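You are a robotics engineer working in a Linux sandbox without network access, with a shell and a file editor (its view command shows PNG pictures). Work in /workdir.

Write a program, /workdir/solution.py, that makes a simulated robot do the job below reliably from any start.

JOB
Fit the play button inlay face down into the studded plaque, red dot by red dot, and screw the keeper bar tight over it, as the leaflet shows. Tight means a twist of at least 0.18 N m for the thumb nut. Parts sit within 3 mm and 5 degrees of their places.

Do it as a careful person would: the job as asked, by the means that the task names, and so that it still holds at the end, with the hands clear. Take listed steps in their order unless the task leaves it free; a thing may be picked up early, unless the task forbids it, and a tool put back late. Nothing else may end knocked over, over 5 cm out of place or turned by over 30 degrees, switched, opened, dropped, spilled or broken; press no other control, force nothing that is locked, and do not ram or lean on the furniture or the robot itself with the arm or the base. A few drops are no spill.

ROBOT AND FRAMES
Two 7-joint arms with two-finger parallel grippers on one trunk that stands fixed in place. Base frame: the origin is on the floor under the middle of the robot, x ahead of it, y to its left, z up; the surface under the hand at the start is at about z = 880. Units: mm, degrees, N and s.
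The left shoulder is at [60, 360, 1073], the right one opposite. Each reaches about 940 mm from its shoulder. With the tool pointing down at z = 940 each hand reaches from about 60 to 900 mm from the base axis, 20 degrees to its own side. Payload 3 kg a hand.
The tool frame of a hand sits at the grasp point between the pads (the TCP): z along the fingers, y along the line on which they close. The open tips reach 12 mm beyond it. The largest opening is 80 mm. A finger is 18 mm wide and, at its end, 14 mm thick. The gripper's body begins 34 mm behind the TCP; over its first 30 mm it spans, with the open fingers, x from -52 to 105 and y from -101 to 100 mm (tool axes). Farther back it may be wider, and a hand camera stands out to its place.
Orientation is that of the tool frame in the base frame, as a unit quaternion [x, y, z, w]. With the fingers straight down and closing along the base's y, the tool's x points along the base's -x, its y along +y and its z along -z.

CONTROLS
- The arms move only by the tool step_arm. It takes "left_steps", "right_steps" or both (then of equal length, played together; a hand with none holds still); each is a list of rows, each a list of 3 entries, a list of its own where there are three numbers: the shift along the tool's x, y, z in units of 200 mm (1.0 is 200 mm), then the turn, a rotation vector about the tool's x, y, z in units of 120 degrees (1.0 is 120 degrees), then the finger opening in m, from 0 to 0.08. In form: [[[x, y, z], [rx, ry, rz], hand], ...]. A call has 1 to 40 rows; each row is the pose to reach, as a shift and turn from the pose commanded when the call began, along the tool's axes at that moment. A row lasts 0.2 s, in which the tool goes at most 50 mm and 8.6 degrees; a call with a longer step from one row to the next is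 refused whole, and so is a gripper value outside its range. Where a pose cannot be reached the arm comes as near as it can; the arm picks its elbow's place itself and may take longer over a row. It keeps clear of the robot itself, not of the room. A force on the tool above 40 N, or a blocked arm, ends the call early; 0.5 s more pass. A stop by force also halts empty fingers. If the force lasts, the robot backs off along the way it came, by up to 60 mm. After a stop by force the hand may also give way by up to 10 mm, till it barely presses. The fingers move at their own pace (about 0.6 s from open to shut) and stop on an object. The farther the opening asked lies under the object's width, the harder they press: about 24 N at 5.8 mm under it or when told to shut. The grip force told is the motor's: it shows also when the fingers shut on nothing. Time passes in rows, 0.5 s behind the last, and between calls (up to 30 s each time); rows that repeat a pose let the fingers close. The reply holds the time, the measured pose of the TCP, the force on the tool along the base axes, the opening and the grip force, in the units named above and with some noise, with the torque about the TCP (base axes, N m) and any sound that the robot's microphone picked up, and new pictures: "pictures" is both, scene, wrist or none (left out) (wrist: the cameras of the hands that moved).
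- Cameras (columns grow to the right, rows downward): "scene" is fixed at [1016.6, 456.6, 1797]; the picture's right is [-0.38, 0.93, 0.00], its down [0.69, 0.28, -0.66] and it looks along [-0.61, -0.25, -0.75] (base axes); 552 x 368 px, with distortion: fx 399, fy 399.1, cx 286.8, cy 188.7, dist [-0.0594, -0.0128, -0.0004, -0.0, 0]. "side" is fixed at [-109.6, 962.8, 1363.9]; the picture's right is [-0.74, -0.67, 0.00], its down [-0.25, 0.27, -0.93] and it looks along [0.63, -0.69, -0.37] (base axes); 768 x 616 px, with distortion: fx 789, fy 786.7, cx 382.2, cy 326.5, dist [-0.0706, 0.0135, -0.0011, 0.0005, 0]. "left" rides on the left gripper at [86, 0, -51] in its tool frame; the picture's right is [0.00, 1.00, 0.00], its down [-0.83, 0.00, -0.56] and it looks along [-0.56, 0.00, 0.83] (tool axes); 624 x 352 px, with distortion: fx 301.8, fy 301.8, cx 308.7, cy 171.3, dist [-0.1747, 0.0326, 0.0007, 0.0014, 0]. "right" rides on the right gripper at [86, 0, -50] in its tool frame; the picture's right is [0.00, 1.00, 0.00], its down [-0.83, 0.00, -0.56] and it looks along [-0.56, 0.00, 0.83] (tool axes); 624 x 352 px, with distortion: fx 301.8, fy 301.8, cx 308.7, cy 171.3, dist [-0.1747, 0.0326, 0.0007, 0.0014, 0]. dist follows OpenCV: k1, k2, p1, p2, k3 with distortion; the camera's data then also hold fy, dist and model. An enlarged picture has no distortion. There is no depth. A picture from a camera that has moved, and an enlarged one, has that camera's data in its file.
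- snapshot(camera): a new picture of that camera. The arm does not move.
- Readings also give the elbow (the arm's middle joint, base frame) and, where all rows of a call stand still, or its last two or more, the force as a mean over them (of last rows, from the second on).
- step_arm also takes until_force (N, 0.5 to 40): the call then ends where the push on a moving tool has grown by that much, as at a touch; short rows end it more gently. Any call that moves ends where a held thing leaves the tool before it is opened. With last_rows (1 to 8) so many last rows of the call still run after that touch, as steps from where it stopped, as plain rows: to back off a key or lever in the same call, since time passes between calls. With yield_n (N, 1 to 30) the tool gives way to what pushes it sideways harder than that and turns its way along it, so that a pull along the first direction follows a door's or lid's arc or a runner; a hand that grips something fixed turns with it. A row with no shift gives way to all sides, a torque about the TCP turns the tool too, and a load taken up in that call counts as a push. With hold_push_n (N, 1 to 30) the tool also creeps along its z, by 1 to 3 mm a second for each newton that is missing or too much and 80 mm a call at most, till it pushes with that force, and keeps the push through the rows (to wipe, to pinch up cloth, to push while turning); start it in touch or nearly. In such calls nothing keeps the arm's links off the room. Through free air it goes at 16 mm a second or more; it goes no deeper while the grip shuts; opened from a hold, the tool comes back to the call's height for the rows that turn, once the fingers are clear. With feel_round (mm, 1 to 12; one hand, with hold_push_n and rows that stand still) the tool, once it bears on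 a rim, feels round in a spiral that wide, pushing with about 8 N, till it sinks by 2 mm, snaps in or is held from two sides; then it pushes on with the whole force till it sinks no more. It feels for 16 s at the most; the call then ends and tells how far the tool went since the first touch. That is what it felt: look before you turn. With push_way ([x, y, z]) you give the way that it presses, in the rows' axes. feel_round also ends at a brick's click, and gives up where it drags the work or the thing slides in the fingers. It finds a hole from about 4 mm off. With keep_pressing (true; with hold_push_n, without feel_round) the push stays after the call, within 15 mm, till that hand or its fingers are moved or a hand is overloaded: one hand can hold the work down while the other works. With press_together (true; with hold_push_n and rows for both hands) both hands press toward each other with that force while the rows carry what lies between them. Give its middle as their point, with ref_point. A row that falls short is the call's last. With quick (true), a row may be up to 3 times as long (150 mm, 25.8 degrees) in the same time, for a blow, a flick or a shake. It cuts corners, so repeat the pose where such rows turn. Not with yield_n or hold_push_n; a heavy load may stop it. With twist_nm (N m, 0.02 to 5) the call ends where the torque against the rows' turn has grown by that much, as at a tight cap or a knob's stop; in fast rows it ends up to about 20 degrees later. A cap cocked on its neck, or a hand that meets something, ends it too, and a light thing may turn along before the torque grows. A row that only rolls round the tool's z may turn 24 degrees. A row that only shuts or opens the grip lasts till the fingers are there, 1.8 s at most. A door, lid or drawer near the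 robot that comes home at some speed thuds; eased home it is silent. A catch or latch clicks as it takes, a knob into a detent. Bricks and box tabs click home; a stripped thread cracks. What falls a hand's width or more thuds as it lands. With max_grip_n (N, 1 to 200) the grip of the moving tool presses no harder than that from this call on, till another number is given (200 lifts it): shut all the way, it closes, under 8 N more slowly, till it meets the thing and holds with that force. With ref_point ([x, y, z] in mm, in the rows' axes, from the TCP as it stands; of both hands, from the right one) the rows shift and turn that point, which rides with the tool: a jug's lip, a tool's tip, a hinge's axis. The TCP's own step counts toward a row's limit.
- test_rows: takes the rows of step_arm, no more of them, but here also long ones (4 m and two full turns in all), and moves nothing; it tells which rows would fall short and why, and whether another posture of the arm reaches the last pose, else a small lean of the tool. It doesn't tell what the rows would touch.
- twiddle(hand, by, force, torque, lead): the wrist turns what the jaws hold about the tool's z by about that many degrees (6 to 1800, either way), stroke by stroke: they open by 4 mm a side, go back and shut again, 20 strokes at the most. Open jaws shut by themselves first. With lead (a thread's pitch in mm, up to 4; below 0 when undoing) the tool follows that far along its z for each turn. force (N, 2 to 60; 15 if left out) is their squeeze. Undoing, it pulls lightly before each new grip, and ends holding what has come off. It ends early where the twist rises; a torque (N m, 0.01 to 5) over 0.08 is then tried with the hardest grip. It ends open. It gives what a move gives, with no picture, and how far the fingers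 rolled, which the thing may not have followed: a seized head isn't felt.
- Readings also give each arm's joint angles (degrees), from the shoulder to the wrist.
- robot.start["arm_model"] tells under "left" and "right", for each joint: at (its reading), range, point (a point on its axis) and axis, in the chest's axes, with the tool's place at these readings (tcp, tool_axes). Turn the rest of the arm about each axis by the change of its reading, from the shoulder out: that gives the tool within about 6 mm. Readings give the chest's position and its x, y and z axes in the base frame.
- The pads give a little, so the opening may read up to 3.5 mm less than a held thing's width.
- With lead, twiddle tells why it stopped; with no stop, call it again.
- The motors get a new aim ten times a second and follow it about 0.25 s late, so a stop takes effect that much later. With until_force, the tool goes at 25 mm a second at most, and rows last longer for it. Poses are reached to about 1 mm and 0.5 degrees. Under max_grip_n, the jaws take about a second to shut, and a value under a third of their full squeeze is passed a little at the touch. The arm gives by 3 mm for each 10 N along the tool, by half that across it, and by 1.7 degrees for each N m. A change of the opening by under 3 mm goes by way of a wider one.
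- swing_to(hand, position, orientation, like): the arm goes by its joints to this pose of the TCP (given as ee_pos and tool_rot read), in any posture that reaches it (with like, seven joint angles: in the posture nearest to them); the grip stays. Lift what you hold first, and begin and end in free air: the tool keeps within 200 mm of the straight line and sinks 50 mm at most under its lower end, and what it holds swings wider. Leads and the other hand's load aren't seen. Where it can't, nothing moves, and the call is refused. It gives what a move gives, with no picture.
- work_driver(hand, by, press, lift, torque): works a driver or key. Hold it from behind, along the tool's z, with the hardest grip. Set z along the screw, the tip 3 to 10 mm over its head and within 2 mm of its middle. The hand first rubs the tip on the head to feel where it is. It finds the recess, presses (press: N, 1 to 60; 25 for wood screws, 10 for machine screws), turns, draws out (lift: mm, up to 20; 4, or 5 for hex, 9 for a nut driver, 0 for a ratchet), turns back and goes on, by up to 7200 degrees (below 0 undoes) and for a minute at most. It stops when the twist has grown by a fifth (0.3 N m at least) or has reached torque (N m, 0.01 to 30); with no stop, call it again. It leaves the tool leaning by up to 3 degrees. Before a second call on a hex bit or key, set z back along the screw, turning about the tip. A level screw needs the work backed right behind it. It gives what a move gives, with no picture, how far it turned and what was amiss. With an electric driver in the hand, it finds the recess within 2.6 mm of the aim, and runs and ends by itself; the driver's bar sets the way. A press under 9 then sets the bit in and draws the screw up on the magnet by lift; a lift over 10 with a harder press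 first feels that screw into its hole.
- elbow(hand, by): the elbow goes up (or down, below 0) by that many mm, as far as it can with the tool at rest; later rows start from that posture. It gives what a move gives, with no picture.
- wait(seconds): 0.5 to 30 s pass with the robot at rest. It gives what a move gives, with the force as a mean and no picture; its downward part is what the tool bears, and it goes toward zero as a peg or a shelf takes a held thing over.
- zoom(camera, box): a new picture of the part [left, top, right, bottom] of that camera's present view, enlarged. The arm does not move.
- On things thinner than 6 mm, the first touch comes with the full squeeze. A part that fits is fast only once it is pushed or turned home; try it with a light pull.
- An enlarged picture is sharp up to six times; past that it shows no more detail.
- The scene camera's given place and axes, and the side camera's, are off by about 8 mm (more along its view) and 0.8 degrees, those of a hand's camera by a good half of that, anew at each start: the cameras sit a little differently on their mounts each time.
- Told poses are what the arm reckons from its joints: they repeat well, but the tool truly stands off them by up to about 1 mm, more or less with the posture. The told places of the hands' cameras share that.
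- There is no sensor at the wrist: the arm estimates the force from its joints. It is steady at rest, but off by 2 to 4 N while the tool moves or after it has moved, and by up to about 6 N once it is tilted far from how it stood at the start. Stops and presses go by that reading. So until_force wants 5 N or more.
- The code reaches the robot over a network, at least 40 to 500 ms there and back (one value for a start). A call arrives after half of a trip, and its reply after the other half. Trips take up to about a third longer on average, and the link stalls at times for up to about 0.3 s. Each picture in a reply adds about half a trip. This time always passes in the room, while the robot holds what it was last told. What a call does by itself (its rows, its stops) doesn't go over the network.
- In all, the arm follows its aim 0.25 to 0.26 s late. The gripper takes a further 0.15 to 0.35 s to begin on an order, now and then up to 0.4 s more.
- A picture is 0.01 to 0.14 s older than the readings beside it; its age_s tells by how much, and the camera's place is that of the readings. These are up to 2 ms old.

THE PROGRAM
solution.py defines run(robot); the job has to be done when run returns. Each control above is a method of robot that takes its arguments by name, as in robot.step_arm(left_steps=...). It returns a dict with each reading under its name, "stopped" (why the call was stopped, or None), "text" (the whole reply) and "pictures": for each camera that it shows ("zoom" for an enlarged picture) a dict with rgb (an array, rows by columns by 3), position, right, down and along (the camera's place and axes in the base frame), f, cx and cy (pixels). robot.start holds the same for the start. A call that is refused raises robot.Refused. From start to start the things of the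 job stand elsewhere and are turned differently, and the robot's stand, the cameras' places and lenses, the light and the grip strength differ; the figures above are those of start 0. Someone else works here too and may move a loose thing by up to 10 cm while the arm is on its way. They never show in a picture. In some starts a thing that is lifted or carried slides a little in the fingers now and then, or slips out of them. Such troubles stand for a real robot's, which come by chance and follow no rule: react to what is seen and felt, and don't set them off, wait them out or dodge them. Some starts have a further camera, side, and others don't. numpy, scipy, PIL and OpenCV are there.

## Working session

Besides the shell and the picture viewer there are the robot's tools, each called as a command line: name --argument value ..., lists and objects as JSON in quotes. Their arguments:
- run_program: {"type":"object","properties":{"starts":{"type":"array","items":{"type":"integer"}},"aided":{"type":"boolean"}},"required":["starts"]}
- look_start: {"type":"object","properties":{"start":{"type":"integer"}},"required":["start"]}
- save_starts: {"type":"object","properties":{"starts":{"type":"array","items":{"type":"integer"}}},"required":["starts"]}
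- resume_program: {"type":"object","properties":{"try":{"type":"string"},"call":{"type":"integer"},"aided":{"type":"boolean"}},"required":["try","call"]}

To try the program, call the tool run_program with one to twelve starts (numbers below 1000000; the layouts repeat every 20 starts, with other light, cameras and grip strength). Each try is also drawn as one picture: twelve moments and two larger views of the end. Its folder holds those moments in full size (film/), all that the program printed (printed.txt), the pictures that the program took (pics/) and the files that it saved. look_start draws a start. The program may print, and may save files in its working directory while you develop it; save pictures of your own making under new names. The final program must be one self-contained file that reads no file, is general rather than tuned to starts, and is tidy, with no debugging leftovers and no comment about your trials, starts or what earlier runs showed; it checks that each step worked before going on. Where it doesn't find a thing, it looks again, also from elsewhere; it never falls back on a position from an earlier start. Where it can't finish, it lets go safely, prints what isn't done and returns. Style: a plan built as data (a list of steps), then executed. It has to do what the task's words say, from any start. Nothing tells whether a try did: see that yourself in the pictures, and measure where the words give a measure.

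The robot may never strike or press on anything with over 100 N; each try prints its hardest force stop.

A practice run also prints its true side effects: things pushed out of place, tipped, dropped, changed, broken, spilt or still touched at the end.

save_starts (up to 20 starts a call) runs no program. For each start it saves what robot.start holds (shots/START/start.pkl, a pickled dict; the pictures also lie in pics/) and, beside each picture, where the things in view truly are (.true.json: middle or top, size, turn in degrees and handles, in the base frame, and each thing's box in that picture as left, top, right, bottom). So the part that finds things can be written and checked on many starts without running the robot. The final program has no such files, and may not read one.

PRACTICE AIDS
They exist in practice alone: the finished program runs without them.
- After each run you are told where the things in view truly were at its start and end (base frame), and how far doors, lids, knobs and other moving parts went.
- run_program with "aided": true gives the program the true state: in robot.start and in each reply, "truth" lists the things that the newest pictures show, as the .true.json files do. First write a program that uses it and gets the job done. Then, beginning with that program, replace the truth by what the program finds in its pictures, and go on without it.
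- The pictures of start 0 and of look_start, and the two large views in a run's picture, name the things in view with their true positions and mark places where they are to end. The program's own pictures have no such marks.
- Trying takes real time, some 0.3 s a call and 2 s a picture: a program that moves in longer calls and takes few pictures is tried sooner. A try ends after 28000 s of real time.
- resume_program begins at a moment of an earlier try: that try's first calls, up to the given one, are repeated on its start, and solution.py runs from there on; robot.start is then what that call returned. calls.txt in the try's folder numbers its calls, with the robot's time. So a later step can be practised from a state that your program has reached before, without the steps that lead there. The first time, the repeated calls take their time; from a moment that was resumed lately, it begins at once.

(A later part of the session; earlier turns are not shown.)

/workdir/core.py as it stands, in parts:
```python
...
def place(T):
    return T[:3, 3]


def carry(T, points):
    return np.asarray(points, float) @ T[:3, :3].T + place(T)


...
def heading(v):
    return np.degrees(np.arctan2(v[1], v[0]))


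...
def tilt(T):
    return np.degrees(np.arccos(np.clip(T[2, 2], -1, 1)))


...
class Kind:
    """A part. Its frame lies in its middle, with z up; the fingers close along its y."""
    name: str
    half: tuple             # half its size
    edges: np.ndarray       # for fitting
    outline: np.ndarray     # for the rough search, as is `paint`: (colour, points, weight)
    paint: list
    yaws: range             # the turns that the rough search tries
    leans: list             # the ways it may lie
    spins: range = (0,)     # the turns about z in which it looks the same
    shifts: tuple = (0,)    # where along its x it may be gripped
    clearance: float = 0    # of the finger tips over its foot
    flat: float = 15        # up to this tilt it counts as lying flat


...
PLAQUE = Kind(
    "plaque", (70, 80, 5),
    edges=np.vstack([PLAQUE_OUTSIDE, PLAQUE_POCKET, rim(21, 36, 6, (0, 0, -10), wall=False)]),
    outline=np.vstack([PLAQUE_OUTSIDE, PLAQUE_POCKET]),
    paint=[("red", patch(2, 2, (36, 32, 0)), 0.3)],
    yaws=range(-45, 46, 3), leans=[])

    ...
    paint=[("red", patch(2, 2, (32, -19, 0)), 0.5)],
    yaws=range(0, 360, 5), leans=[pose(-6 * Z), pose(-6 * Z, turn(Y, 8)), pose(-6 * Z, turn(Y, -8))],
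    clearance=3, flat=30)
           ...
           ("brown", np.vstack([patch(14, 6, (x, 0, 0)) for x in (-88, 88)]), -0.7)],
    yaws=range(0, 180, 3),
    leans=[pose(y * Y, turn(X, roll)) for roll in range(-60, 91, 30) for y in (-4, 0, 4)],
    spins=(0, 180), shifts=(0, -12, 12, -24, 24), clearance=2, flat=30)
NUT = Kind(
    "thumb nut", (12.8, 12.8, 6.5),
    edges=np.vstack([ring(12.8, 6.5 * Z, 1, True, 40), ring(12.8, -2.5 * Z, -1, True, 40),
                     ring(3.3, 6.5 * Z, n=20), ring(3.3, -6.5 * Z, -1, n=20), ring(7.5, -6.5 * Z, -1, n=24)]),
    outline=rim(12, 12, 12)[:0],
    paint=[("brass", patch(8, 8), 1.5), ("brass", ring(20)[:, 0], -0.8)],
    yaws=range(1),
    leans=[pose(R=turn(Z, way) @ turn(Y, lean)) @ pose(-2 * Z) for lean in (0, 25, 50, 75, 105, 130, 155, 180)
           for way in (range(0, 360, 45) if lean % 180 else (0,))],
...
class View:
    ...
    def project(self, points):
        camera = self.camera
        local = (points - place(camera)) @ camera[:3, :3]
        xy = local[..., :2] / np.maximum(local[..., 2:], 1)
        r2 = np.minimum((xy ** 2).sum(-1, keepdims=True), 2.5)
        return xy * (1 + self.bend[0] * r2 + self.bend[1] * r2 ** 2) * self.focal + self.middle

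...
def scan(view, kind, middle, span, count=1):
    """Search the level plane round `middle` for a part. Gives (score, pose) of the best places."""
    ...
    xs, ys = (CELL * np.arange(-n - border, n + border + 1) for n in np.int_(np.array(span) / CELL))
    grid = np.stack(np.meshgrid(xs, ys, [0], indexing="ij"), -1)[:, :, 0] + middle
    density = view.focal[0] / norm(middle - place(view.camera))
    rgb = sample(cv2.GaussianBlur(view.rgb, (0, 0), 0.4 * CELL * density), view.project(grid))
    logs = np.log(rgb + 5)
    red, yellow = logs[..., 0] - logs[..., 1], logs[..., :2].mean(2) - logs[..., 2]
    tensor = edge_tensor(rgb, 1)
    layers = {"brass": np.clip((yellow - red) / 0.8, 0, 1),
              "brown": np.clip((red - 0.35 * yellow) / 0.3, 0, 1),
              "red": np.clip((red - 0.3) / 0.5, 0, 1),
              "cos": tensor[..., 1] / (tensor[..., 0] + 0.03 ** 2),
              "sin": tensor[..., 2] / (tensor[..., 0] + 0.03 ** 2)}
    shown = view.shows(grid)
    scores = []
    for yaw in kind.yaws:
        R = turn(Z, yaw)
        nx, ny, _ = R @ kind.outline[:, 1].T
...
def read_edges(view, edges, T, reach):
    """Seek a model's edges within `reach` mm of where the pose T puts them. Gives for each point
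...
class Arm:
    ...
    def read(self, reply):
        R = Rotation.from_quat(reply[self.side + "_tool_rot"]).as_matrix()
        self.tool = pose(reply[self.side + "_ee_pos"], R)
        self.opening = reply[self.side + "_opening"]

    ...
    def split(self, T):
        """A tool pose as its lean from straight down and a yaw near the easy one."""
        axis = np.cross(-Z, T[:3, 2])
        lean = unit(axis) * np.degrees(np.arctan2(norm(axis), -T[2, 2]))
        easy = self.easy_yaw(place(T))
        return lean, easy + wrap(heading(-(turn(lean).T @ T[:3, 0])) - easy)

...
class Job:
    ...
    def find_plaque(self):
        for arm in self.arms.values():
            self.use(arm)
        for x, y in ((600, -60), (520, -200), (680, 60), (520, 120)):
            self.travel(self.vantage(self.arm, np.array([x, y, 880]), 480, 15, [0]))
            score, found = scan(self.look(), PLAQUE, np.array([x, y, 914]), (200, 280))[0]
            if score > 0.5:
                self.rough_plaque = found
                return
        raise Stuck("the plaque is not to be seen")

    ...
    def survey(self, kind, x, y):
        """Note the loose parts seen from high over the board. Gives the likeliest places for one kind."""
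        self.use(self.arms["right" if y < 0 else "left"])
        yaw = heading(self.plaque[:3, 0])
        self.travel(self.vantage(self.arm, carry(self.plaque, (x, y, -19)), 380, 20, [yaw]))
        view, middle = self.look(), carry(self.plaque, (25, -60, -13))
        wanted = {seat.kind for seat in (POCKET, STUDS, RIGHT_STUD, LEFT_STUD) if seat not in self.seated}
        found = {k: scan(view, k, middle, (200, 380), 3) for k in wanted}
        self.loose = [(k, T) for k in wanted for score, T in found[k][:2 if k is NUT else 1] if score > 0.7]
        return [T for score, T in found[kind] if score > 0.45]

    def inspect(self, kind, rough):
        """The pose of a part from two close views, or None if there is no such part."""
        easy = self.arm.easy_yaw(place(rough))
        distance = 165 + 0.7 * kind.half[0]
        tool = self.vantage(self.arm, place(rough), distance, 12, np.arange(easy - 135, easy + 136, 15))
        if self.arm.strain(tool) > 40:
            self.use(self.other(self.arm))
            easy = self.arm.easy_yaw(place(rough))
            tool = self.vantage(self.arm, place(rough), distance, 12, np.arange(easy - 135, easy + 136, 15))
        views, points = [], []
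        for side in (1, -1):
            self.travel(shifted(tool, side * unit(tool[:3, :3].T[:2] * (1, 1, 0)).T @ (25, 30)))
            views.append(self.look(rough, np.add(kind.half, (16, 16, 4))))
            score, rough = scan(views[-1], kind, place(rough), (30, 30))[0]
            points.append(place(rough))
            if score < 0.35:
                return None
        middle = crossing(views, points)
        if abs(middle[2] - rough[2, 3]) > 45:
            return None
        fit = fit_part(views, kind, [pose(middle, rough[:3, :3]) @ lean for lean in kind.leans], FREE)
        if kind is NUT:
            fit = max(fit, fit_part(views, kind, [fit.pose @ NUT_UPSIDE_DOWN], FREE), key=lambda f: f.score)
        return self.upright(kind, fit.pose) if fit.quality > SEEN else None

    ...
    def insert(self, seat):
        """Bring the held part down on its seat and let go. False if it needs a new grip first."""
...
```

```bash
        fit = fit_part([view], kind, [shifted(T, z * Z) for z in (0, -3, 3)], slack)
        if fit.quality < SEEN:
            raise Retry(f"the {kind.name} is not seen on its seat")
        found = inv(self.plaque) @ fit.pose
        error = tilt(found) if kind is NUT else norm(rotvec(seat.pose[:3, :3].T @ found[:3, :3]))
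        return place(found) - place(seat.pose), error

    # ---- picking up

    def lie(self, kind, T):
        """How a part lies: "flat", "leaning" or "on edge"."""
        lean = min(tilt(T), 180 - tilt(T))
        return "flat" if lean < kind.flat else "leaning" if lean < 70 else "on edge"

    def grips(self, kind, T):
        """The ways to grip a part from above: (tool pose, width between the fingers, cost)."""
        lie, axis = self.lie(kind, T), T[:3, 2] * np.sign(T[2, 2])
        if lie == "flat":
            yaws = range(0, 360, 15) if kind is NUT else heading(T[:3, 0]) + np.array([0, 180])
            for yaw, shift in product(yaws, kind.shifts):
                at = carry(T, shift * X) + (TIP + kind.clearance - kind.half[2]) * Z
                yield pose(at, down(yaw)), 2 * kind.half[1], abs(shift) / 8
        elif lie == "leaning":
            for yaw, out in product(heading(axis) + np.array([0, 180]), (0, 2, 4)):
                at = carry(T, 2 * Z) + out * unit(axis * (1, 1, 0)) + (TIP - 6) * Z
                yield pose(at, down(yaw)), 2 * kind.half[1], out / 2
        else:
            for yaw, shift, depth in product(heading(axis) + np.array([90, -90]), kind.shifts, (11, 3.5)):
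                at = carry(T, shift * X) + (TIP + kind.half[1] - depth) * Z
                yield pose(at, down(yaw)), 2 * kind.half[2], abs(shift) / 8 + (11 - depth) / 4

    def seat_tool(self, arm, seat, held):
        """The tool pose that brings a part, held so, to rest on its seat."""
        rest = arm.plaque @ shifted(seat.pose, seat.thread * Z)
        tools = [rest @ pose(R=turn(Z, spin)) @ inv(held) for spin in seat.kind.spins]
        wanted = heading(arm.plaque[:3, 0]) + 90 * arm.sign
        return min(tools, key=lambda T: abs(wrap(arm.split(T)[1] - wanted)))

    def pick(self, seat, T, failed):
        """Grip the part at T and lift it. `failed` collects the grips that met something."""
        kind, lie = seat.kind, self.lie(seat.kind, T)

        def cost(arm, tool, width, extra):
            points = carry(tool, np.vstack([finger_points(width + 12), HAND_BODY]))
            extra += self.clash(points, skip=T) + self.overhang(tool) + 3 * arm.strain(tool) + 3 * (arm is not self.arm)
            extra += abs(arm.split(tool)[1] - arm.split(self.arm.aim)[1]) / 200
            extra += 20 * sum(norm(place(tool) - place(F)) < 5 and tool[:3, 0] @ F[:3, 0] > 0.9 for F in failed)
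            if lie == "flat" and tilt(T) < 90:
                extra += 8 * (arm.strain(self.seat_tool(arm, seat, inv(tool) @ T)) > 0)
            return extra

        arm, tool, width, _ = min(((arm, *grip) for arm in self.arms.values() for grip in self.grips(kind, T)),
                                  key=lambda option: cost(*option))
        self.use(arm)
        arm.grip = width + 12
        self.travel(tool)
        top = corners(T, kind.half)[:, 2].max() if lie == "flat" else T[2, 3] + kind.half[1]
        failed.append(tool)
        if arm.feel((top + 6 + TIP - arm.aim[2, 3]) * Z, 8):
            raise Retry(f"the hand met something over the {kind.name}")
        failed.pop()
        seen = self.confirm(kind, T, 8)
        spin = 0 if kind is NUT else wrap(heading(seen[:3, 0]) - heading(T[:3, 0]))
        tool = pose(place(tool) + place(seen) - place(T), turn(Z, spin) @ tool[:3, :3])
        arm.settle(at_height(tool, arm.aim[2, 3]))
        if arm.feel((tool[2, 3] - arm.aim[2, 3] - 2 * (lie == "on edge")) * Z, 2.5, force=6):
            arm.move(shifted(arm.aim, 0.8 * Z))
            if arm.tool[2, 3] - TIP > top - 2:
                failed.append(tool)
                raise Retry(f"the fingers met something beside the {kind.name}")
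        seen = self.confirm(kind, seen, 4)
        arm.take(kind, width)
        arm.held = self.squared(kind, inv(arm.tool) @ seen, lie)
        arm.move(shifted(arm.aim, 12 * Z), step=6)
        self.loose = [(k, P) for k, P in self.loose if k is not kind or norm(place(P) - place(T)) > 25]
        self.travel(arm.aim)

    @staticmethod
    def squared(kind, held, lie):
        """A part's pose in the tool's frame, once the pads have centred it and set it square."""
        if lie == "on edge":
            z = Y * np.sign(held[1, 2])
            x = X if kind is NUT else unit(held[:3, 0] * (1, 0, 1))
        else:
            z = unit(held[:3, 2] * (1, 0, 1))
            x = np.cross(Y, z) * (1 if kind is NUT else np.sign(np.cross(Y, z) @ held[:3, 0]))
        return pose(place(held) * (1, 0, 1), np.array([x, np.cross(z, x), z]).T)

    def stand_up(self, T):
        """Push the foot of a leaning bar toward what it leans on, till it stands on edge there."""
        push = -unit(T[:3, 2] * (1, 1, 0))
        box = corners(T, BAR.half)
        tip = place(T) - (np.abs((box - place(T)) @ push).max() + 6) * push
        tip[2] = box[:, 2].min() + 3.5
        options = []
        for arm, side in product(self.arms.values(), (1, -1)):
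            R = turn(np.cross(Z, push), -14) @ down(heading(push) + 90 * side)
            options.append((arm, pose(tip - R @ (0, 40 * side, TIP), R)))
        arm, tool = min(options, key=lambda o: o[0].strain(o[1]) + 3 * (o[0] is not self.arm))
        self.use(arm)
        arm.grip = 80
        self.travel(tool)
        if arm.feel((tool[2, 3] - arm.aim[2, 3]) * Z, 6, force=6):
            arm.move(shifted(arm.aim, Z))
        if arm.tool[2, 3] < tool[2, 3] + 4:
            arm.feel(24 * push, 1.5, force=6)
            arm.move(shifted(arm.aim, -4 * push))
        self.travel(arm.aim)

    # ---- putting down

    def set_down(self):
        """Lay the held part flat on a free spot. Gives the pose that it should come to lie in."""
        arm, kind = self.arm, self.arm.load
        part = arm.tool @ arm.held
        lie, lean = self.lie(kind, part), arm.split(arm.tool)[1]
        axis = part[:3, 2] * np.sign(part[2, 2])
        options = []
        for rest, yaw in product(RESTS[kind], (90, -90)):
            yaw += heading(self.plaque[:3, 0])
            ahead = np.degrees(np.arctan2(axis @ turn(Z, lean) @ X, axis[2]))
            before = rotvec(down(lean).T @ arm.tool[:3, :3])[1]
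            pitch = 0 if lie == "on edge" else np.clip(before - ahead, -20, 20)
            T = pose(R=down(yaw, pitch)) @ arm.held
            foot = corners(T, kind.half)[:, 2].min()
            tool = pose(carry(self.plaque, rest) - place(T) * (1, 1, 0) - foot * Z, down(yaw, pitch))
            T = tool @ arm.held
            footprint = carry(pose(carry(self.plaque, rest) + 3 * Z, turn(Z, yaw)), patch(*np.add(kind.half[:2], 8), step=8))
            cost = self.clash(footprint) + arm.strain(tool) + RESTS[kind].index(rest) + abs(wrap(yaw - lean)) / 90
            options.append((cost, tool, T))
        _, tool, T = min(options, key=lambda option: option[0])
        self.travel(tool)
        arm.move(shifted(tool, 12 * Z), step=12)
        arm.feel(-22 * Z, 2, force=6)
        width = arm.opening
        if lie == "on edge":
            way = -unit(T[:3, 2] * (1, 1, 0))
            arm.fingers(width + 32)
            arm.move(at_height(arm.aim, T[2, 3] + kind.half[1] - 4.5 + TIP))
            arm.move(shifted(arm.aim, 27 * way), step=4)
            T = shifted(T, 14 * way)
        else:
            arm.fingers(min(width + 14, 80))
        self.travel(arm.aim)
        return pose(place(T), turn(Z, heading(T[:3, 0])))

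    def turn_over(self):
        """Pass a nut that is held upside down to the other hand, which takes it from its other face."""
        giver, taker = self.arm, self.other(self.arm)
        meet = carry(self.plaque, (-60, -110, 280))
        offer = pose(meet, turn(X, 90 * giver.sign) @ down(0))
        self.travel(pose(meet - 60 * giver.sign * Y, down(0)))
        giver.move(offer)
        self.measure_load()
        R = turn(X, 90 * taker.sign) @ down(90 * taker.sign)
        depth = TIP + NUT.clearance - NUT.half[2]
        nut = giver.tool @ giver.held
        self.arm = taker
        try:
            taker.grip = 46
            ready = pose(place(nut) - R @ ((depth + 100) * Z), R)
            taker.move(at_height(ready, max(taker.aim[2, 3], ready[2, 3])), ready, ready @ pose(70 * Z))
            nut = self.confirm(NUT, nut, 8)
            tool = pose(place(nut) - R @ (depth * Z), R)
            taker.settle(tool @ pose(-20 * Z))
            if taker.feel(R @ (20 * Z), 3, force=6):
                raise Retry("the hands met while passing the nut")
            taker.take(NUT, 2 * NUT.half[1])
            taker.held = self.squared(NUT, inv(taker.tool) @ nut, "flat")
            giver.fingers(46)
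        finally:
            spare, self.arm = (giver, taker) if taker.load else (taker, giver)
            spare.fingers(46)
            spare.move(spare.aim @ pose(-90 * Z))
            spare.move(pose((480, -400 * spare.sign, 1250), down(0)))
            self.arm.move(pose(meet, down(self.arm.split(self.arm.aim)[1])))
        self.travel(at_height(taker.aim, self.plaque[2, 3] + CARRY))

    def well_held(self, seat):
        """Whether the held part can go to its seat as it sits in the fingers."""
        arm, kind = self.arm, seat.kind
        tool = self.seat_tool(arm, seat, arm.held)
        x, _, z = place(arm.held)
        return (norm(arm.split(tool)[0]) < 15 and arm.strain(tool) == 0
                and abs(x) < max(kind.shifts) + 4.5 and z + kind.half[2] > TIP - 0.5)

    def insert(self, seat):
        """Bring the held part down on its seat and let go. False if it needs a new grip first."""
        arm, kind = self.arm, seat.kind
        for attempt in range(4):
            self.travel(self.seat_tool(arm, seat, arm.held))
            self.measure_load()
            if not self.well_held(seat):
                return False
            self.measure_plaque()
            tool = self.seat_tool(arm, seat, arm.held)
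            arm.settle(shifted(tool, (seat.entry + 4) * Z))
            arm.feel(-(seat.entry + 8) * Z, 1.5, force=7)
            if attempt and arm.tool[2, 3] > tool[2, 3] + 3:
                arm.send([(0 * Z, 0 * Z)] * 3, arm.aim, hold_push_n=8, feel_round=3)
                arm.aim = arm.tool
                arm.feel(min(tool[2, 3] - 4 - arm.aim[2, 3], 0) * Z, 1.5, force=7)
            if arm.tool[2, 3] < tool[2, 3] + 3:
                arm.fingers(2 * kind.half[1] + seat.play)
                self.travel(arm.aim)
                return True
            arm.move(shifted(arm.aim, 10 * Z), step=4)
        return False

    def install(self, seat):
        """Find a part for this seat, lay it right if need be, put it in and see that it sits."""
        kind, hint, failed = seat.kind, None, []
        for _ in range(12):
            try:
                T, hint = self.find(kind, hint), None
                if kind is BAR and self.lie(kind, T) == "leaning":
                    self.stand_up(T)
                    hint = pose(place(T), turn(Z, heading(T[:3, 0])))
                    continue
                self.pick(seat, T, failed)
                self.measure_load()
                if kind is NUT and tilt(self.arm.tool @ self.arm.held) > 160:
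                    self.turn_over()
                    self.measure_load()
                if not (self.well_held(seat) and self.insert(seat)):
                    hint = self.set_down()
                    continue
                hint = self.plaque @ seat.pose
                self.measure_plaque()
                offset, error = self.measure_seat(seat, seat.thread)
                if norm(offset - seat.thread * Z) > 2.5 or error > 4:
                    raise Retry(f"the {kind.name} does not sit right")
                self.seated[seat] = shifted(seat.pose, offset)
                return
            except Retry as trouble:
                print(f"{trouble}; trying again")
                hint = self.let_go(hint)
        raise Stuck(f"the {kind.name} could not be put in place")

    def let_go(self, hint=None):
        """Put down whatever is held and raise the hand. Gives where to look for the part."""
        arm = self.arm
        try:
            if arm.load:
                return self.set_down()
        except Retry as trouble:
            print(trouble)
        if arm.grip == 0:
            arm.fingers(min(arm.opening + 10, 80))
        if self.plaque is not None:
            arm.follow([at_height(arm.aim, max(arm.aim[2, 3], self.plaque[2, 3] + CARRY))], 10)
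        return hint

    # ---- screwing

    def gap(self, seat):
        """How high a nut stands over its seat, seen from above with the hand that is to turn it."""
        top = self.plaque @ seat.pose
        poses = {arm: pose(place(top), down(heading(top[:3, 0]) + 90 * arm.sign)) for arm in self.arms.values()}
        self.use(min(poses, key=lambda arm: arm.strain(poses[arm]) + (arm is not self.arm)))
        self.arm.grip = 2 * NUT.half[1] + seat.play
        self.travel(poses[self.arm])
        self.measure_plaque()
        offset, _ = self.measure_seat(seat, self.seated[seat][2, 3] - seat.pose[2, 3])
        self.seated[seat] = shifted(seat.pose, offset)
        return offset[2]

    def screw(self, seat, degrees, rate=23.5):
        """Turn a nut clockwise, stroke by stroke. Gives how far it turned till the twist rose, or None."""
        arm, width = self.arm, 2 * NUT.half[1]
        nut = self.plaque @ pose(place(seat.pose) * (1, 1, 0) + self.seated[seat][2, 3] * Z)
        grip = pose(place(nut) + (TIP + NUT.clearance - NUT.half[2]) * Z, down(arm.easy_yaw(place(nut)) + STROKE / 2))
        self.travel(grip)
        arm.settle(shifted(grip, 16 * Z))
        if arm.feel(-16 * Z, 4):
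            raise Retry("the fingers met something beside the nut")
        turned = 0
        while True:
            stroke = min(degrees - turned, STROKE)
            arm.take(NUT, width)
            before = arm.split(arm.tool)[1]
            stopped = arm.roll(stroke, PITCH * stroke / 360, rate, twist_nm=TWIST)
            turned += before - arm.split(arm.tool)[1] if stopped else stroke
            arm.fingers(width + seat.play)
            if stopped or turned > degrees - 5:
                break
            arm.roll(-stroke)
            arm.settle(shifted(grip, -PITCH * turned / 360 * Z))
        self.seated[seat] = shifted(self.seated[seat], -PITCH * turned / 360 * Z)
        self.travel(arm.aim)
        return turned if stopped else None

    def run_down(self, seat):
        """Run a nut down to just over the bar; tightened alone, it would tip the bar up."""
        for _ in range(5):
            try:
                gap = self.gap(seat)
                if gap < 1.1:
                    return
                self.screw(seat, (gap - 0.7) / PITCH * 360)
            except Retry as trouble:
                print(f"{trouble}; trying again")
                self.let_go()
        raise Stuck("the nut does not run down its stud")

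    def tighten(self, seat):
        """Screw a nut down till a slow stroke meets the full twist at once."""
        snug = False
        for _ in range(8):
            try:
                gap = self.gap(seat)
                if snug and gap < 2.5:
                    turned = self.screw(seat, 60, rate=4)
                    if turned is not None and turned < 30:
                        return
                else:
                    turned = self.screw(seat, (max(gap, 0) + 0.7) / PITCH * 360)
                snug = turned is not None
            except Retry as trouble:
                print(f"{trouble}; trying again")
                self.let_go()
        raise Stuck("the nut does not come tight")

    def check_all(self):
        """Look over the finished work."""
        for seat in list(self.seated):
            for yaw in (45, -45, 90):
                point = place(self.plaque @ seat.pose)
                self.travel(self.vantage(self.arm, point, 170, 0, [self.arm.easy_yaw(point) - self.arm.sign * yaw]))
                try:
                    self.measure_plaque()
                    offset, error = self.measure_seat(seat, 0)
                except Retry:
                    continue
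                if norm(offset) < 3 and error < 5:
                    print(f"the {seat.kind.name} sits {norm(offset):.1f} mm and {error:.1f} degrees from its place")
                    break
            else:
                raise Stuck(f"the {seat.kind.name} is not seen in its place")

    def withdraw(self):
        self.let_go()
        self.arm.grip = 80
        self.park()


PLAN = [
    ("find the plaque", Job.find_plaque),
    ("measure it with the right camera", Job.calibrate, "right"),
    ("measure it with the left camera", Job.calibrate, "left"),
    ("fit the inlay into the pocket", Job.install, POCKET),
    ("lay the keeper bar over the studs", Job.install, STUDS),
    ("put a nut on the right stud", Job.install, RIGHT_STUD),
    ("run the right nut down", Job.run_down, RIGHT_STUD),
    ("put a nut on the left stud", Job.install, LEFT_STUD),
    ("tighten the left nut", Job.tighten, LEFT_STUD),
    ("tighten the right nut", Job.tighten, RIGHT_STUD),
    ("try the left nut again", Job.tighten, LEFT_STUD),
    ("check the work", Job.check_all),
]


def run(robot):
    job = Job(robot)
    for number, (name, action, *arguments) in enumerate(PLAN):
        try:
            action(job, *arguments)
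        except (Retry, Stuck, robot.Refused) as trouble:
            print(f"Stopped: {trouble}. Not done:", "; ".join(step[0] for step in PLAN[number:]))
            break
        print("done:", name)
    try:
        job.withdraw()
    except (Retry, robot.Refused) as trouble:
        print(f"The hand could not be withdrawn: {trouble}")
E
cat > t6.py <<'E'
from lg import *; import core; from core import *; import time
C=pickle.load(open('cal.pkl','rb'))
for s in STARTS:
    L,T,S=load(s); M,P=C[s]; c=np.array(T['studded plaque'][0]['centre'])
    for p in L:
        if p['tag']=='survey':
            t=time.time(); r=scan(View(p,np.eye(4)),PLAQUE,np.array([600,170 if p['side']=='left' else -170,914]),(200,280),2)
            print(s,'plq',[(round(float(a),2),(place(b)-c-[25,0,0])[:2].astype(int).tolist(),round(heading(b[:3,0]))) for a,b in r],round(time.time()-t,1))
        if p['tag']=='search':
            v=View(p,M[p['side']]); out=[]
            for k,n in((NUT,'thumb nut'),(BAR,'keeper bar'),(INLAY,'play button inlay')):
                r=scan(v,k,carry(P[p['side']],(25,-60,-13)),(200,380),3)
                out.append(k.name[-3:]+' '+' '.join('%.2f/%d'%(a,min(norm((place(b)-t['centre'])[:2]) for t in T[n])) for a,b in r))
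            print('  ',p['side'][0],' | '.join(out))
E
python t6.py
```

```text
21 plq [(1.1, [6, -2], 0), (0.57, [-40, 180], -3)] 0.8
21 plq [(1.09, [0, -2], 0), (0.24, [-20, -162], 0)] 0.7
   l nut 1.23/3 1.01/16 0.43/74 | bar 1.19/19 1.07/517 0.90/124 | lay 1.37/4 0.80/184 0.66/184
   r nut 1.30/1 0.88/6 0.43/154 | bar 1.21/4 1.07/501 1.03/152 | lay 1.17/16 0.71/170 0.60/209
24 plq [(1.1, [2, 0], 0), (0.52, [-42, 178], -3)] 1.0
24 plq [(1.01, [2, 14], 0), (0.25, [38, -162], -27)] 1.0
   l nut 1.31/5 1.22/10 0.44/134 | bar 1.44/3 1.21/255 1.00/504 | lay 1.33/5 0.82/183 0.76/187
   r nut 1.28/1 1.22/6 0.37/124 | bar 1.52/2 1.18/251 1.14/157 | lay 1.19/18 0.72/168 0.65/185
27 plq [(1.13, [8, 2], 0), (0.51, [-36, 180], -3)] 0.9
27 plq [(1.09, [2, 2], 0), (0.3, [30, -180], 3)] 0.9
   l nut 1.24/17 1.14/23 0.43/342 | bar 1.65/0 1.14/158 1.07/235 | lay 1.42/4 0.80/186 0.79/183
   r nut 1.33/4 1.18/6 0.40/351 | bar 1.67/1 1.17/446 1.11/160 | lay 1.27/18 0.71/168 0.63/196
28 plq [(1.04, [-8, 2], 0), (0.55, [-52, 178], -6)] 0.9
28 plq [(1.09, [-2, 2], 0), (0.29, [-24, -194], -12)] 0.9
   l nut 1.22/19 1.18/23 0.36/144 | bar 1.70/6 1.07/310 1.04/244 | lay 1.25/3 0.79/182 0.74/207
   r nut 1.25/6 1.19/3 0.35/202 | bar 1.69/1 1.12/156 1.06/495 | lay 0.99/32 0.73/171 0.66/185
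29 plq [(1.09, [-6, 0], 0), (0.54, [-46, 172], 0)] 0.9
29 plq [(1.08, [4, 2], 0), (0.29, [154, -514], 3)] 0.9
   l nut 1.40/1 1.15/8 0.46/326 | bar 1.65/1 0.99/460 0.96/120 | lay 1.32/4 0.82/185 0.73/207
   r nut 1.13/6 0.83/4 0.39/244 | bar 1.65/0 1.16/418 1.01/122 | lay 1.21/16 0.76/68 0.70/118
30 plq [(1.15, [-2, -2], 0), (0.52, [-48, 180], -3)] 1.0
30 plq [(1.11, [0, 12], 0), (0.28, [158, -508], 3)] 0.9
   l nut 1.25/3 1.21/7 0.40/190 | bar 1.54/4 1.01/131 0.99/277 | lay 1.38/2 0.81/183 0.73/185
   r nut 1.31/4 1.16/4 0.37/130 | bar 1.44/1 1.15/527 1.04/146 | lay 1.23/20 0.70/166 0.68/186
31 plq [(1.15, [0, 2], 0), (0.53, [-44, 178], -3)] 1.0
31 plq [(1.05, [-2, 0], 0), (0.25, [212, -128], 3)] 0.8
   l nut 1.30/24 1.10/16 0.42/347 | bar 1.31/18 1.01/525 0.91/131 | lay 1.31/3 0.74/177 0.70/186
   r nut 1.21/6 1.17/2 0.34/293 | bar 1.31/0 1.12/546 0.90/105 | lay 1.08/16 0.71/170 0.63/185
34 plq [(1.08, [-4, 8], 0), (0.5, [-48, 184], -6)] 0.9
34 plq [(1.05, [0, 4], 0), (0.36, [-54, -178], 6)] 1.0
   l nut 1.32/25 1.29/5 0.44/213 | bar 1.51/1 0.98/123 0.96/465 | lay 1.38/3 0.80/183 0.73/186
   r nut 1.33/0 1.23/5 0.41/107 | bar 1.54/0 1.06/485 0.97/110 | lay 1.16/18 0.71/169 0.61/184
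35 plq [(1.07, [-4, -2], 0), (0.54, [-48, 174], -3)] 1.0
35 plq [(1.02, [6, 2], 0), (0.26, [-18, -144], 0)] 1.0
   l nut 1.34/4 1.10/2 0.42/149 | bar 1.52/2 1.03/528 0.97/136 | lay 1.31/1 0.77/183 0.72/185
   r nut 1.30/2 1.13/4 0.39/17 | bar 1.55/0 1.07/514 1.01/122 | lay 1.10/14 0.71/173 0.63/91
```

```bash
cd /workdir; python - <<'E'
s=open('core.py').read()
def rep(a,b,n=1):
    global s
    assert s.count(a)>=1,a
    s=s.replace(a,b)
rep('''    leans: list             # the ways it may lie
''','''    likely: float           # the score from which a place is worth a close look
    leans: list             # the ways it may lie
''')
rep("yaws=range(-45, 46, 3), leans=[])","yaws=range(-45, 46, 3), likely=0.8, leans=[])")
rep("    yaws=range(0, 360, 5), leans=[","    yaws=range(0, 360, 5), likely=0.88,\n    leans=[")
rep("    yaws=range(0, 180, 3),\n","    yaws=range(0, 180, 3), likely=0.9,\n")
rep("    yaws=range(1),\n","    yaws=range(1), likely=0.55,\n")
rep('"brown": np.clip((red - 0.35 * yellow) / 0.3, 0, 1),','"brown": np.clip((red - 0.35 * yellow) / 0.3, 0, 1) * np.clip(yellow / 0.15, 0, 1),')
rep("            if score > 0.5:\n","            if score > PLAQUE.likely:\n")
rep("carry(self.plaque, (25, -60, -13))","carry(self.plaque, (25, -85, -13))")
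rep('''        found = {k: scan(view, k, middle, (200, 380), 3) for k in wanted}
        self.loose = [(k, T) for k in wanted for score, T in found[k][:2 if k is NUT else 1] if score > 0.7]
        return [T for score, T in found[kind] if score > 0.45]
''','''        found = {k: [T for score, T in scan(view, k, middle, (200, 340), 3) if score > k.likely] for k in wanted}
        self.loose = [(k, T) for k in wanted for T in found[k][:2 if k is NUT else 1]]
        return found[kind]
''')
rep("            if score < 0.35:\n","            if score < 0.8 * kind.likely:\n")
open('core.py','w').write(s)
E
cat > dev.py <<'E'
import sys,os,pickle,traceback,time,shutil,importlib.util
import numpy as np, cv2
shutil.copy('/workdir/core.py','core_used.py')
spec=importlib.util.spec_from_file_location('core','core_used.py'); core=importlib.util.module_from_spec(spec); sys.modules['core']=core; spec.loader.exec_module(core)
from core import *
np.set_printoptions(suppress=True,linewidth=250)
START=int(os.getcwd().split('start')[-1].split('_')[0])
F=open('dbg.txt','w',buffering=1); NOTES=[]; N=[0]; CALL=[0]; TM=[0]
def log(*a): print(*a,file=F)
def note(*a):
    t=' '.join(map(str,a)); log('##',t)
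    if not t.startswith('done'): NOTES.append(f'[{TM[0]:.0f}s] '+t)
core.print=note
def who():
    return '>'.join(f.name for f in traceback.extract_stack() if f.filename.endswith('core_used.py') and f.name not in('run','send','follow','polish','<listcomp>','<lambda>'))
def desc(T): return f'{place(T).round(1)} yaw {heading(T[:3,0]):.1f} tilt {tilt(T):.1f}'
class Proxy:
    def __init__(s,r): s.r=r; s.start=r.start; s.Refused=r.Refused
    def step_arm(s,**k):
        CALL[0]+=1; r=s.r.step_arm(**k); sd='left' if 'left_steps' in k else 'right'; TM[0]=r['t']
        extra=[l[:110] for l in r['text'].split('\n') if not l.startswith(('left','right','chest','t:'))]
        R=Rotation.from_quat(r[sd+'_tool_rot']).as_matrix()
        log(CALL[0],who(),sd[0],r['t'],r[sd+'_ee_pos'],'yaw %.0f tl %.0f'%(heading(-R[:,0]),np.degrees(np.arccos(np.clip(-R[2,2],-1,1)))),'Fz',r[sd+'_ft_force'][2],'op',r[sd+'_opening'],r[sd+'_gripper_force'],'j7',round(r[sd+'_joint angles'][6]),extra or '')
        return r
    def pic(s,r):
        CALL[0]+=1
        if 'truth' in r: log('   TRUE',[(t['name'][-3:],t['centre'],t['yaw'],t['tilt']) for t in r['truth'] if t['name'] in('thumb nut','keeper bar','play button inlay')])
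        return r
    def zoom(s,**k): return s.pic(s.r.zoom(**k))
    def snapshot(s,**k): return s.pic(s.r.snapshot(**k))
    def __getattr__(s,n):
        f=getattr(s.r,n)
        def g(**k):
            CALL[0]+=1; r=f(**k); log(CALL[0],n,k,[l[:150] for l in r['text'].split('\n') if not l.startswith(('left','right','chest'))]); return r
        return g
def overlay(v,edges,T):
    im=np.clip(v.rgb*1.2,0,255).astype(np.uint8)[...,::-1].copy()
    P,_,m,w,s=read_edges(v,edges,T,1)
    for a,q in zip(v.project(P),s): cv2.circle(im,tuple(a.round().astype(int).tolist()),1,(0,255,0) if q>.4 else (255,0,255),-1)
    return im
def keep(views,edges,fit,name,extra):
    N[0]+=1; os.makedirs('fits',exist_ok=True)
    log(f'   FIT{N[0]} c{CALL[0]}',who(),name,desc(fit.pose),'q %.2f s %.0f'%(fit.quality,fit.score))
    cv2.imwrite(f'fits/{N[0]:03d}.jpg',np.hstack([overlay(v,edges,fit.pose) for v in views]))
    pickle.dump(([dict(rgb=v.rgb.astype(np.uint8),told=v.told,mount=v.mount.copy(),focal=v.focal,middle=v.middle,size=v.size,bend=v.bend,blockers=v.blockers) for v in views],name,fit.pose,extra,who()),open(f'fits/{N[0]:03d}.pkl','wb'))
_fp,_rf,_sc=core.fit_part,core.refine,core.scan; depth=[0]
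def fp(views,kind,guesses,slack):
    depth[0]+=1; f=_fp(views,kind,guesses,slack); depth[0]-=1; keep(views,kind.edges,f,kind.name,(guesses,slack)); return f
def rf(views,edges,*a,**k):
    f=_rf(views,edges,*a,**k)
    if not depth[0]: keep(views,edges,f,'plaque',a)
    return f
def sc(view,kind,*a):
    r=_sc(view,kind,*a); log('   scan',kind.name,[(round(float(s),2),place(T)[:2].round().tolist(),round(heading(T[:3,0]))) for s,T in r]); return r
core.fit_part,core.refine,core.scan=fp,rf,sc
def run(robot):
    t=time.process_time()
    try: core.run(Proxy(robot))
    except Exception: NOTES.append(traceback.format_exc()[-700:]); log(traceback.format_exc())
    print('\n'.join(NOTES)); print('t',TM[0],'cpu',round(time.process_time()-t))
E
cat > solution.py <<'E'
import sys; sys.path.insert(0,'/workdir')
from dev import run
E
python -c "import core"
```

```text
(no output)
```

run_program --starts '[0,1,4,11]' --aided true

```text
start 0: the program ran to its end; ended at 12 s after 11 calls; force stops 0; side effects: none; picture: runs/009_start0/film.png
truly, at the start (base frame, mm): play button inlay middle [555.0, 195.0, 908.0], turned -90.0 degrees; keeper bar middle [568.0, -96.0, 899.0], turned 179.0 degrees; thumb nut middle [555.0, -236.0, 901.0], turned 50.0 degrees; thumb nut middle [462.0, -227.0, 901.0], turned -152.0 degrees; paint pyramid middle [626.0, -430.0, 903.0], turned -91.0 degrees; painted plaque middle [689.0, -473.0, 936.0], turned -90.0 degrees; studded plaque middle [555.0, 20.0, 918.0], turned -90.0 degrees; button kit board middle [555.0, 20.0, 892.0], turned -90.0 degrees; paint pyramid middle [747.0, -420.0, 903.0], turned -52.0 degrees; mixing cup middle [725.0, 115.0, 908.0], turned -90.0 degrees; paint pyramid middle [643.0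, -535.0, 903.0], turned -79.0 degrees; glue gun switch middle [893.0, 165.0, 1001.0], slid to 0.0 (shut 0.0, open 8.0); resin mould middle [740.0, 275.0, 888.0], turned -90.0 degrees; cork mat middle [800.0, -75.0, 882.0], turned -89.0 degrees; paint pyramid middle [767.0, -534.0, 903.0], turned -82.0 degrees; lid middle [900.0, 285.0, 1008.0], turned -80.0 degrees
truly, at the end (base frame, mm): play button inlay middle [555.0, 195.0, 908.0], turned -90.0 degrees; keeper bar middle [568.0, -96.0, 899.0], turned 179.0 degrees; thumb nut middle [555.0, -236.0, 901.0], turned 50.0 degrees; thumb nut middle [462.0, -227.0, 901.0], turned -152.0 degrees; play button leaflet middle [563.0, 560.0, 1013.0], turned -85.0 degrees; paint pyramid middle [626.0, -430.0, 903.0], turned -91.0 degrees; painted plaque middle [689.0, -473.0, 936.0], turned -90.0 degrees; paint pyramid middle [643.0, -535.0, 903.0], turned -79.0 degrees; paint pyramid middle [747.0, -420.0, 903.0], turned -52.0 degrees; lid middle [735.0, 585.0, 936.0], turned -90.0 degrees
truly, parts that move: glue gun switch slides from 0 (shut) to 8 (open) mm: 0 at the start, 0 to 0 on the way, 0 at the end
[8s] Stopped: row 1 steps farther than a row can; nothing moved. Not done: measure it with the right camera; measure it with the left camera; fit the inlay into the pocket; lay the keeper bar over the studs; put a nut on the right stud; run the right nut down; put a nut on the left stud; tighten the left nut; tighten the right nut; try the left nut again; check the work
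t 12.4 cpu 1

start 1: the program ran to its end; ended at 15 s after 11 calls; force stops 0; side effects: none; picture: runs/009_start1/film.png
truly, at the start (base frame, mm): play button inlay middle [505.0, 195.0, 908.0], turned -90.0 degrees; keeper bar middle [379.0, -141.0, 890.0], turned 89.0 degrees; thumb nut middle [625.0, -231.0, 890.0], turned 174.0 degrees; thumb nut middle [498.0, -167.0, 901.0], turned -173.0 degrees; painted plaque middle [639.0, -473.0, 936.0], turned -90.0 degrees; paint pyramid middle [576.0, -430.0, 903.0], turned -91.0 degrees; paint pyramid middle [698.0, -420.0, 903.0], turned -52.0 degrees; paint pyramid middle [593.0, -535.0, 903.0], turned -79.0 degrees; mixing cup middle [675.0, 115.0, 908.0], turned -90.0 degrees; glue gun switch middle [843.0, 165.0, 1001.0], slid to 0.0 (shut 0.0, open 8.0); paint pyramid middle [717.0, -534.0, 903.0], turned -82.0 degrees; studded plaque middle [505.0, 20.0, 918.0], turned -90.0 degrees; hot glue gun middle [824.0, 165.0, 949.0], turned 180.0 degrees; lid middle [850.0, 285.0, 1008.0], turned -80.0 degrees; button kit board middle [505.0, 20.0, 892.0], turned -90.0 degrees; glue gun trigger middle [829.0, 165.0, 935.0], slid to -0.0 (shut 0.0, open 10.0)
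truly, at the end (base frame, mm): play button inlay middle [505.0, 195.0, 908.0], turned -90.0 degrees; keeper bar middle [379.0, -141.0, 890.0], turned 89.0 degrees; thumb nut middle [625.0, -231.0, 890.0], turned 174.0 degrees; thumb nut middle [498.0, -167.0, 901.0], turned -173.0 degrees; play button leaflet middle [525.0, 575.0, 1013.0], turned -87.0 degrees; painted plaque middle [639.0, -473.0, 936.0], turned -90.0 degrees; paint pyramid middle [576.0, -430.0, 903.0], turned -91.0 degrees; paint pyramid middle [593.0, -535.0, 903.0], turned -79.0 degrees; paint pyramid middle [698.0, -420.0, 903.0], turned -52.0 degrees; lid middle [685.0, 585.0, 936.0], turned -90.0 degrees; resin mould middle [690.0, 275.0, 888.0], turned -90.0 degrees; paint pyramid middle [717.0, -534.0, 903.0], turned -82.0 degrees; glitter jar middle [685.0, 585.0, 909.0], turned -90.0 degrees
truly, parts that move: glue gun switch slides from 0 (shut) to 8 (open) mm: 0 at the start, 0 to 0 on the way, 0 at the end; glue gun trigger slides from 0 (shut) to 10 (open) mm: -0 at the start, -0 to -0 on the way, -0 at the end
[11s] Stopped: row 1 steps farther than a row can; nothing moved. Not done: measure it with the right camera; measure it with the left camera; fit the inlay into the pocket; lay the keeper bar over the studs; put a nut on the right stud; run the right nut down; put a nut on the left stud; tighten the left nut; tighten the right nut; try the left nut again; check the work
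t 15.0 cpu 1

start 4: the program ran to its end; ended at 14 s after 11 calls; force stops 0; side effects: none; picture: runs/009_start4/film.png
truly, at the start (base frame, mm): play button inlay middle [555.0, 195.0, 908.0], turned -90.0 degrees; keeper bar middle [639.0, -191.0, 899.0], turned -117.0 degrees; thumb nut middle [435.0, -130.0, 890.0], turned -30.0 degrees; thumb nut middle [625.0, 125.0, 901.0], turned 58.0 degrees; studded plaque middle [555.0, 20.0, 918.0], turned -90.0 degrees; button kit board middle [555.0, 20.0, 892.0], turned -90.0 degrees; paint pyramid middle [626.0, -430.0, 903.0], turned -91.0 degrees; mixing cup middle [725.0, 115.0, 908.0], turned -90.0 degrees; painted plaque middle [689.0, -473.0, 936.0], turned -90.0 degrees; cork mat middle [800.0, -75.0, 882.0], turned -89.0 degrees; resin mould middle [740.0, 275.0, 888.0], turned -90.0 degrees; paint pyramid middle [747.0, -420.0, 903.0], turned -52.0 degrees; glue gun switch middle [893.0, 165.0, 1001.0], slid to 0.0 (shut 0.0, open 8.0); play button leaflet middle [541.0, 552.0, 1013.0], turned -92.0 degrees
truly, at the end (base frame, mm): play button inlay middle [555.0, 195.0, 908.0], turned -90.0 degrees; keeper bar middle [639.0, -191.0, 899.0], turned -117.0 degrees; thumb nut middle [435.0, -130.0, 890.0], turned -30.0 degrees; thumb nut middle [625.0, 125.0, 901.0], turned 58.0 degrees; play button leaflet middle [541.0, 552.0, 1013.0], turned -92.0 degrees; painted plaque middle [689.0, -473.0, 936.0], turned -90.0 degrees; paint pyramid middle [626.0, -430.0, 903.0], turned -91.0 degrees; paint pyramid middle [643.0, -535.0, 903.0], turned -79.0 degrees; paint pyramid middle [747.0, -420.0, 903.0], turned -52.0 degrees; lid middle [735.0, 585.0, 936.0], turned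 -90.0 degrees
truly, parts that move: glue gun switch slides from 0 (shut) to 8 (open) mm: 0 at the start, 0 to 0 on the way, 0 at the end
[10s] Stopped: row 1 steps farther than a row can; nothing moved. Not done: measure it with the right camera; measure it with the left camera; fit the inlay into the pocket; lay the keeper bar over the studs; put a nut on the right stud; run the right nut down; put a nut on the left stud; tighten the left nut; tighten the right nut; try the left nut again; check the work
t 13.9 cpu 1

start 11: the program ran to its end; ended at 15 s after 11 calls; force stops 0; side effects: none; picture: runs/009_start11/film.png
truly, at the start (base frame, mm): play button inlay middle [505.0, 145.0, 908.0], turned -90.0 degrees; keeper bar middle [384.0, -206.0, 891.0], turned -89.0 degrees; thumb nut middle [486.0, -307.0, 886.0], turned -126.0 degrees; thumb nut middle [556.0, -320.0, 886.0], turned 108.0 degrees; mixing cup middle [675.0, 65.0, 908.0], turned -90.0 degrees; studded plaque middle [505.0, -30.0, 918.0], turned -90.0 degrees; button kit board middle [505.0, -30.0, 892.0], turned -90.0 degrees; glue gun switch middle [843.0, 115.0, 1001.0], slid to 0.0 (shut 0.0, open 8.0); hot glue gun middle [824.0, 115.0, 949.0], turned 180.0 degrees; glue gun trigger middle [829.0, 115.0, 935.0], slid to -0.0 (shut 0.0, open 10.0); cork mat middle [750.0, -125.0, 882.0], turned -88.0 degrees; paint pyramid middle [576.0, -480.0, 903.0], turned -91.0 degrees; painted plaque middle [639.0, -523.0, 936.0], turned -90.0 degrees; resin mould middle [690.0, 225.0, 888.0], turned -90.0 degrees; lid middle [850.0, 235.0, 1008.0], turned -80.0 degrees; paint pyramid middle [593.0, -585.0, 903.0], turned -79.0 degrees
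truly, at the end (base frame, mm): play button inlay middle [505.0, 145.0, 908.0], turned -90.0 degrees; keeper bar middle [384.0, -206.0, 891.0], turned -89.0 degrees; thumb nut middle [486.0, -307.0, 886.0], turned -126.0 degrees; thumb nut middle [556.0, -320.0, 886.0], turned 108.0 degrees; play button leaflet middle [502.0, 470.0, 1013.0], turned -86.0 degrees; painted plaque middle [639.0, -523.0, 936.0], turned -90.0 degrees; paint pyramid middle [576.0, -480.0, 903.0], turned -91.0 degrees; lid middle [685.0, 535.0, 936.0], turned -90.0 degrees; paint pyramid middle [593.0, -585.0, 903.0], turned -79.0 degrees; paint pyramid middle [698.0, -470.0, 903.0], turned -52.0 degrees; glitter jar middle [685.0, 535.0, 909.0], turned -90.0 degrees
truly, parts that move: glue gun switch slides from 0 (shut) to 8 (open) mm: 0 at the start, 0 to 0 on the way, 0 at the end; glue gun trigger slides from 0 (shut) to 10 (open) mm: -0 at the start, -0 to -0 on the way, -0 at the end
[11s] Stopped: row 1 steps farther than a row can; nothing moved. Not done: measure it with the right camera; measure it with the left camera; fit the inlay into the pocket; lay the keeper bar over the studs; put a nut on the right stud; run the right nut down; put a nut on the left stud; tighten the left nut; tighten the right nut; try the left nut again; check the work
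t 15.0 cpu 1
```

```bash
cd /workdir; cut -c1-260 runs/009_start0/dbg.txt; cat runs/009_start0/calls.txt | cut -c1-200
```

```text
1 find_plaque>use>park>travel>move l 2.2 [480.1, 400.1, 1250.3] yaw -0 tl 0 Fz 0.2 op 80.2 0.1 j7 -2 
2 find_plaque>travel>move r 4.4 [607.2, -68.5, 1281.2] yaw -0 tl 14 Fz 0.7 op 80.2 0.0 j7 32 
   TRUE [('lay', [555.0, 195.0, 908.0], -90.0, 0), ('bar', [568.0, -96.0, 899.0], 179.0, 0), ('nut', [555.0, -236.0, 901.0], 50.0, 0), ('nut', [462.0, -227.0, 901.0], -152.0, 0)]
   scan plaque [(1.14, [582.0, 18.0], 0)]
## done: find the plaque
4 calibrate>travel>move r 6.4 [606.1, -66.4, 1279.3] yaw -0 tl 14 Fz 0.4 op 80.2 0.1 j7 32 
   TRUE [('lay', [555.0, 195.0, 908.0], -90.0, 0), ('bar', [568.0, -96.0, 899.0], 179.0, 0), ('nut', [555.0, -236.0, 901.0], 50.0, 0), ('nut', [462.0, -227.0, 901.0], -152.0, 0)]
6 calibrate>travel>move r 7.3 [606.1, -61.8, 1278.7] yaw -0 tl 14 Fz 0.2 op 80.2 0.0 j7 32 
   TRUE [('lay', [555.0, 195.0, 908.0], -90.0, 0), ('bar', [568.0, -96.0, 899.0], 179.0, 0), ('nut', [555.0, -236.0, 901.0], 50.0, 0), ('nut', [462.0, -227.0, 901.0], -152.0, 0)]
8 calibrate>travel>move r 8.3 [605.1, -60.0, 1278.7] yaw -0 tl 14 Fz 0.1 op 80.2 0.0 j7 32 
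## Stopped: row 1 steps farther than a row can; nothing moved. Not done: measure it with the right camera; measure it with the left camera; fit the inlay into the pocket; lay the keeper bar over the studs; put a nut on the right stud; run the right nut down; p
10 withdraw>let_go r 9.2 [605.2, -60.1, 1278.5] yaw -0 tl 14 Fz 0.1 op 80.2 0.1 j7 32 
11 withdraw>park>travel>move r 12.4 [480.3, -400.5, 1249.9] yaw -0 tl 0 Fz 0.1 op 80.2 0.1 j7 -4 
1 2.2 s step_arm
2 4.4 s step_arm
3 4.5 s snapshot
4 6.4 s step_arm
5 6.5 s zoom
6 7.3 s step_arm
7 7.4 s zoom
8 8.3 s step_arm
9 9.2 s step_arm
10 12.4 s step_arm
```

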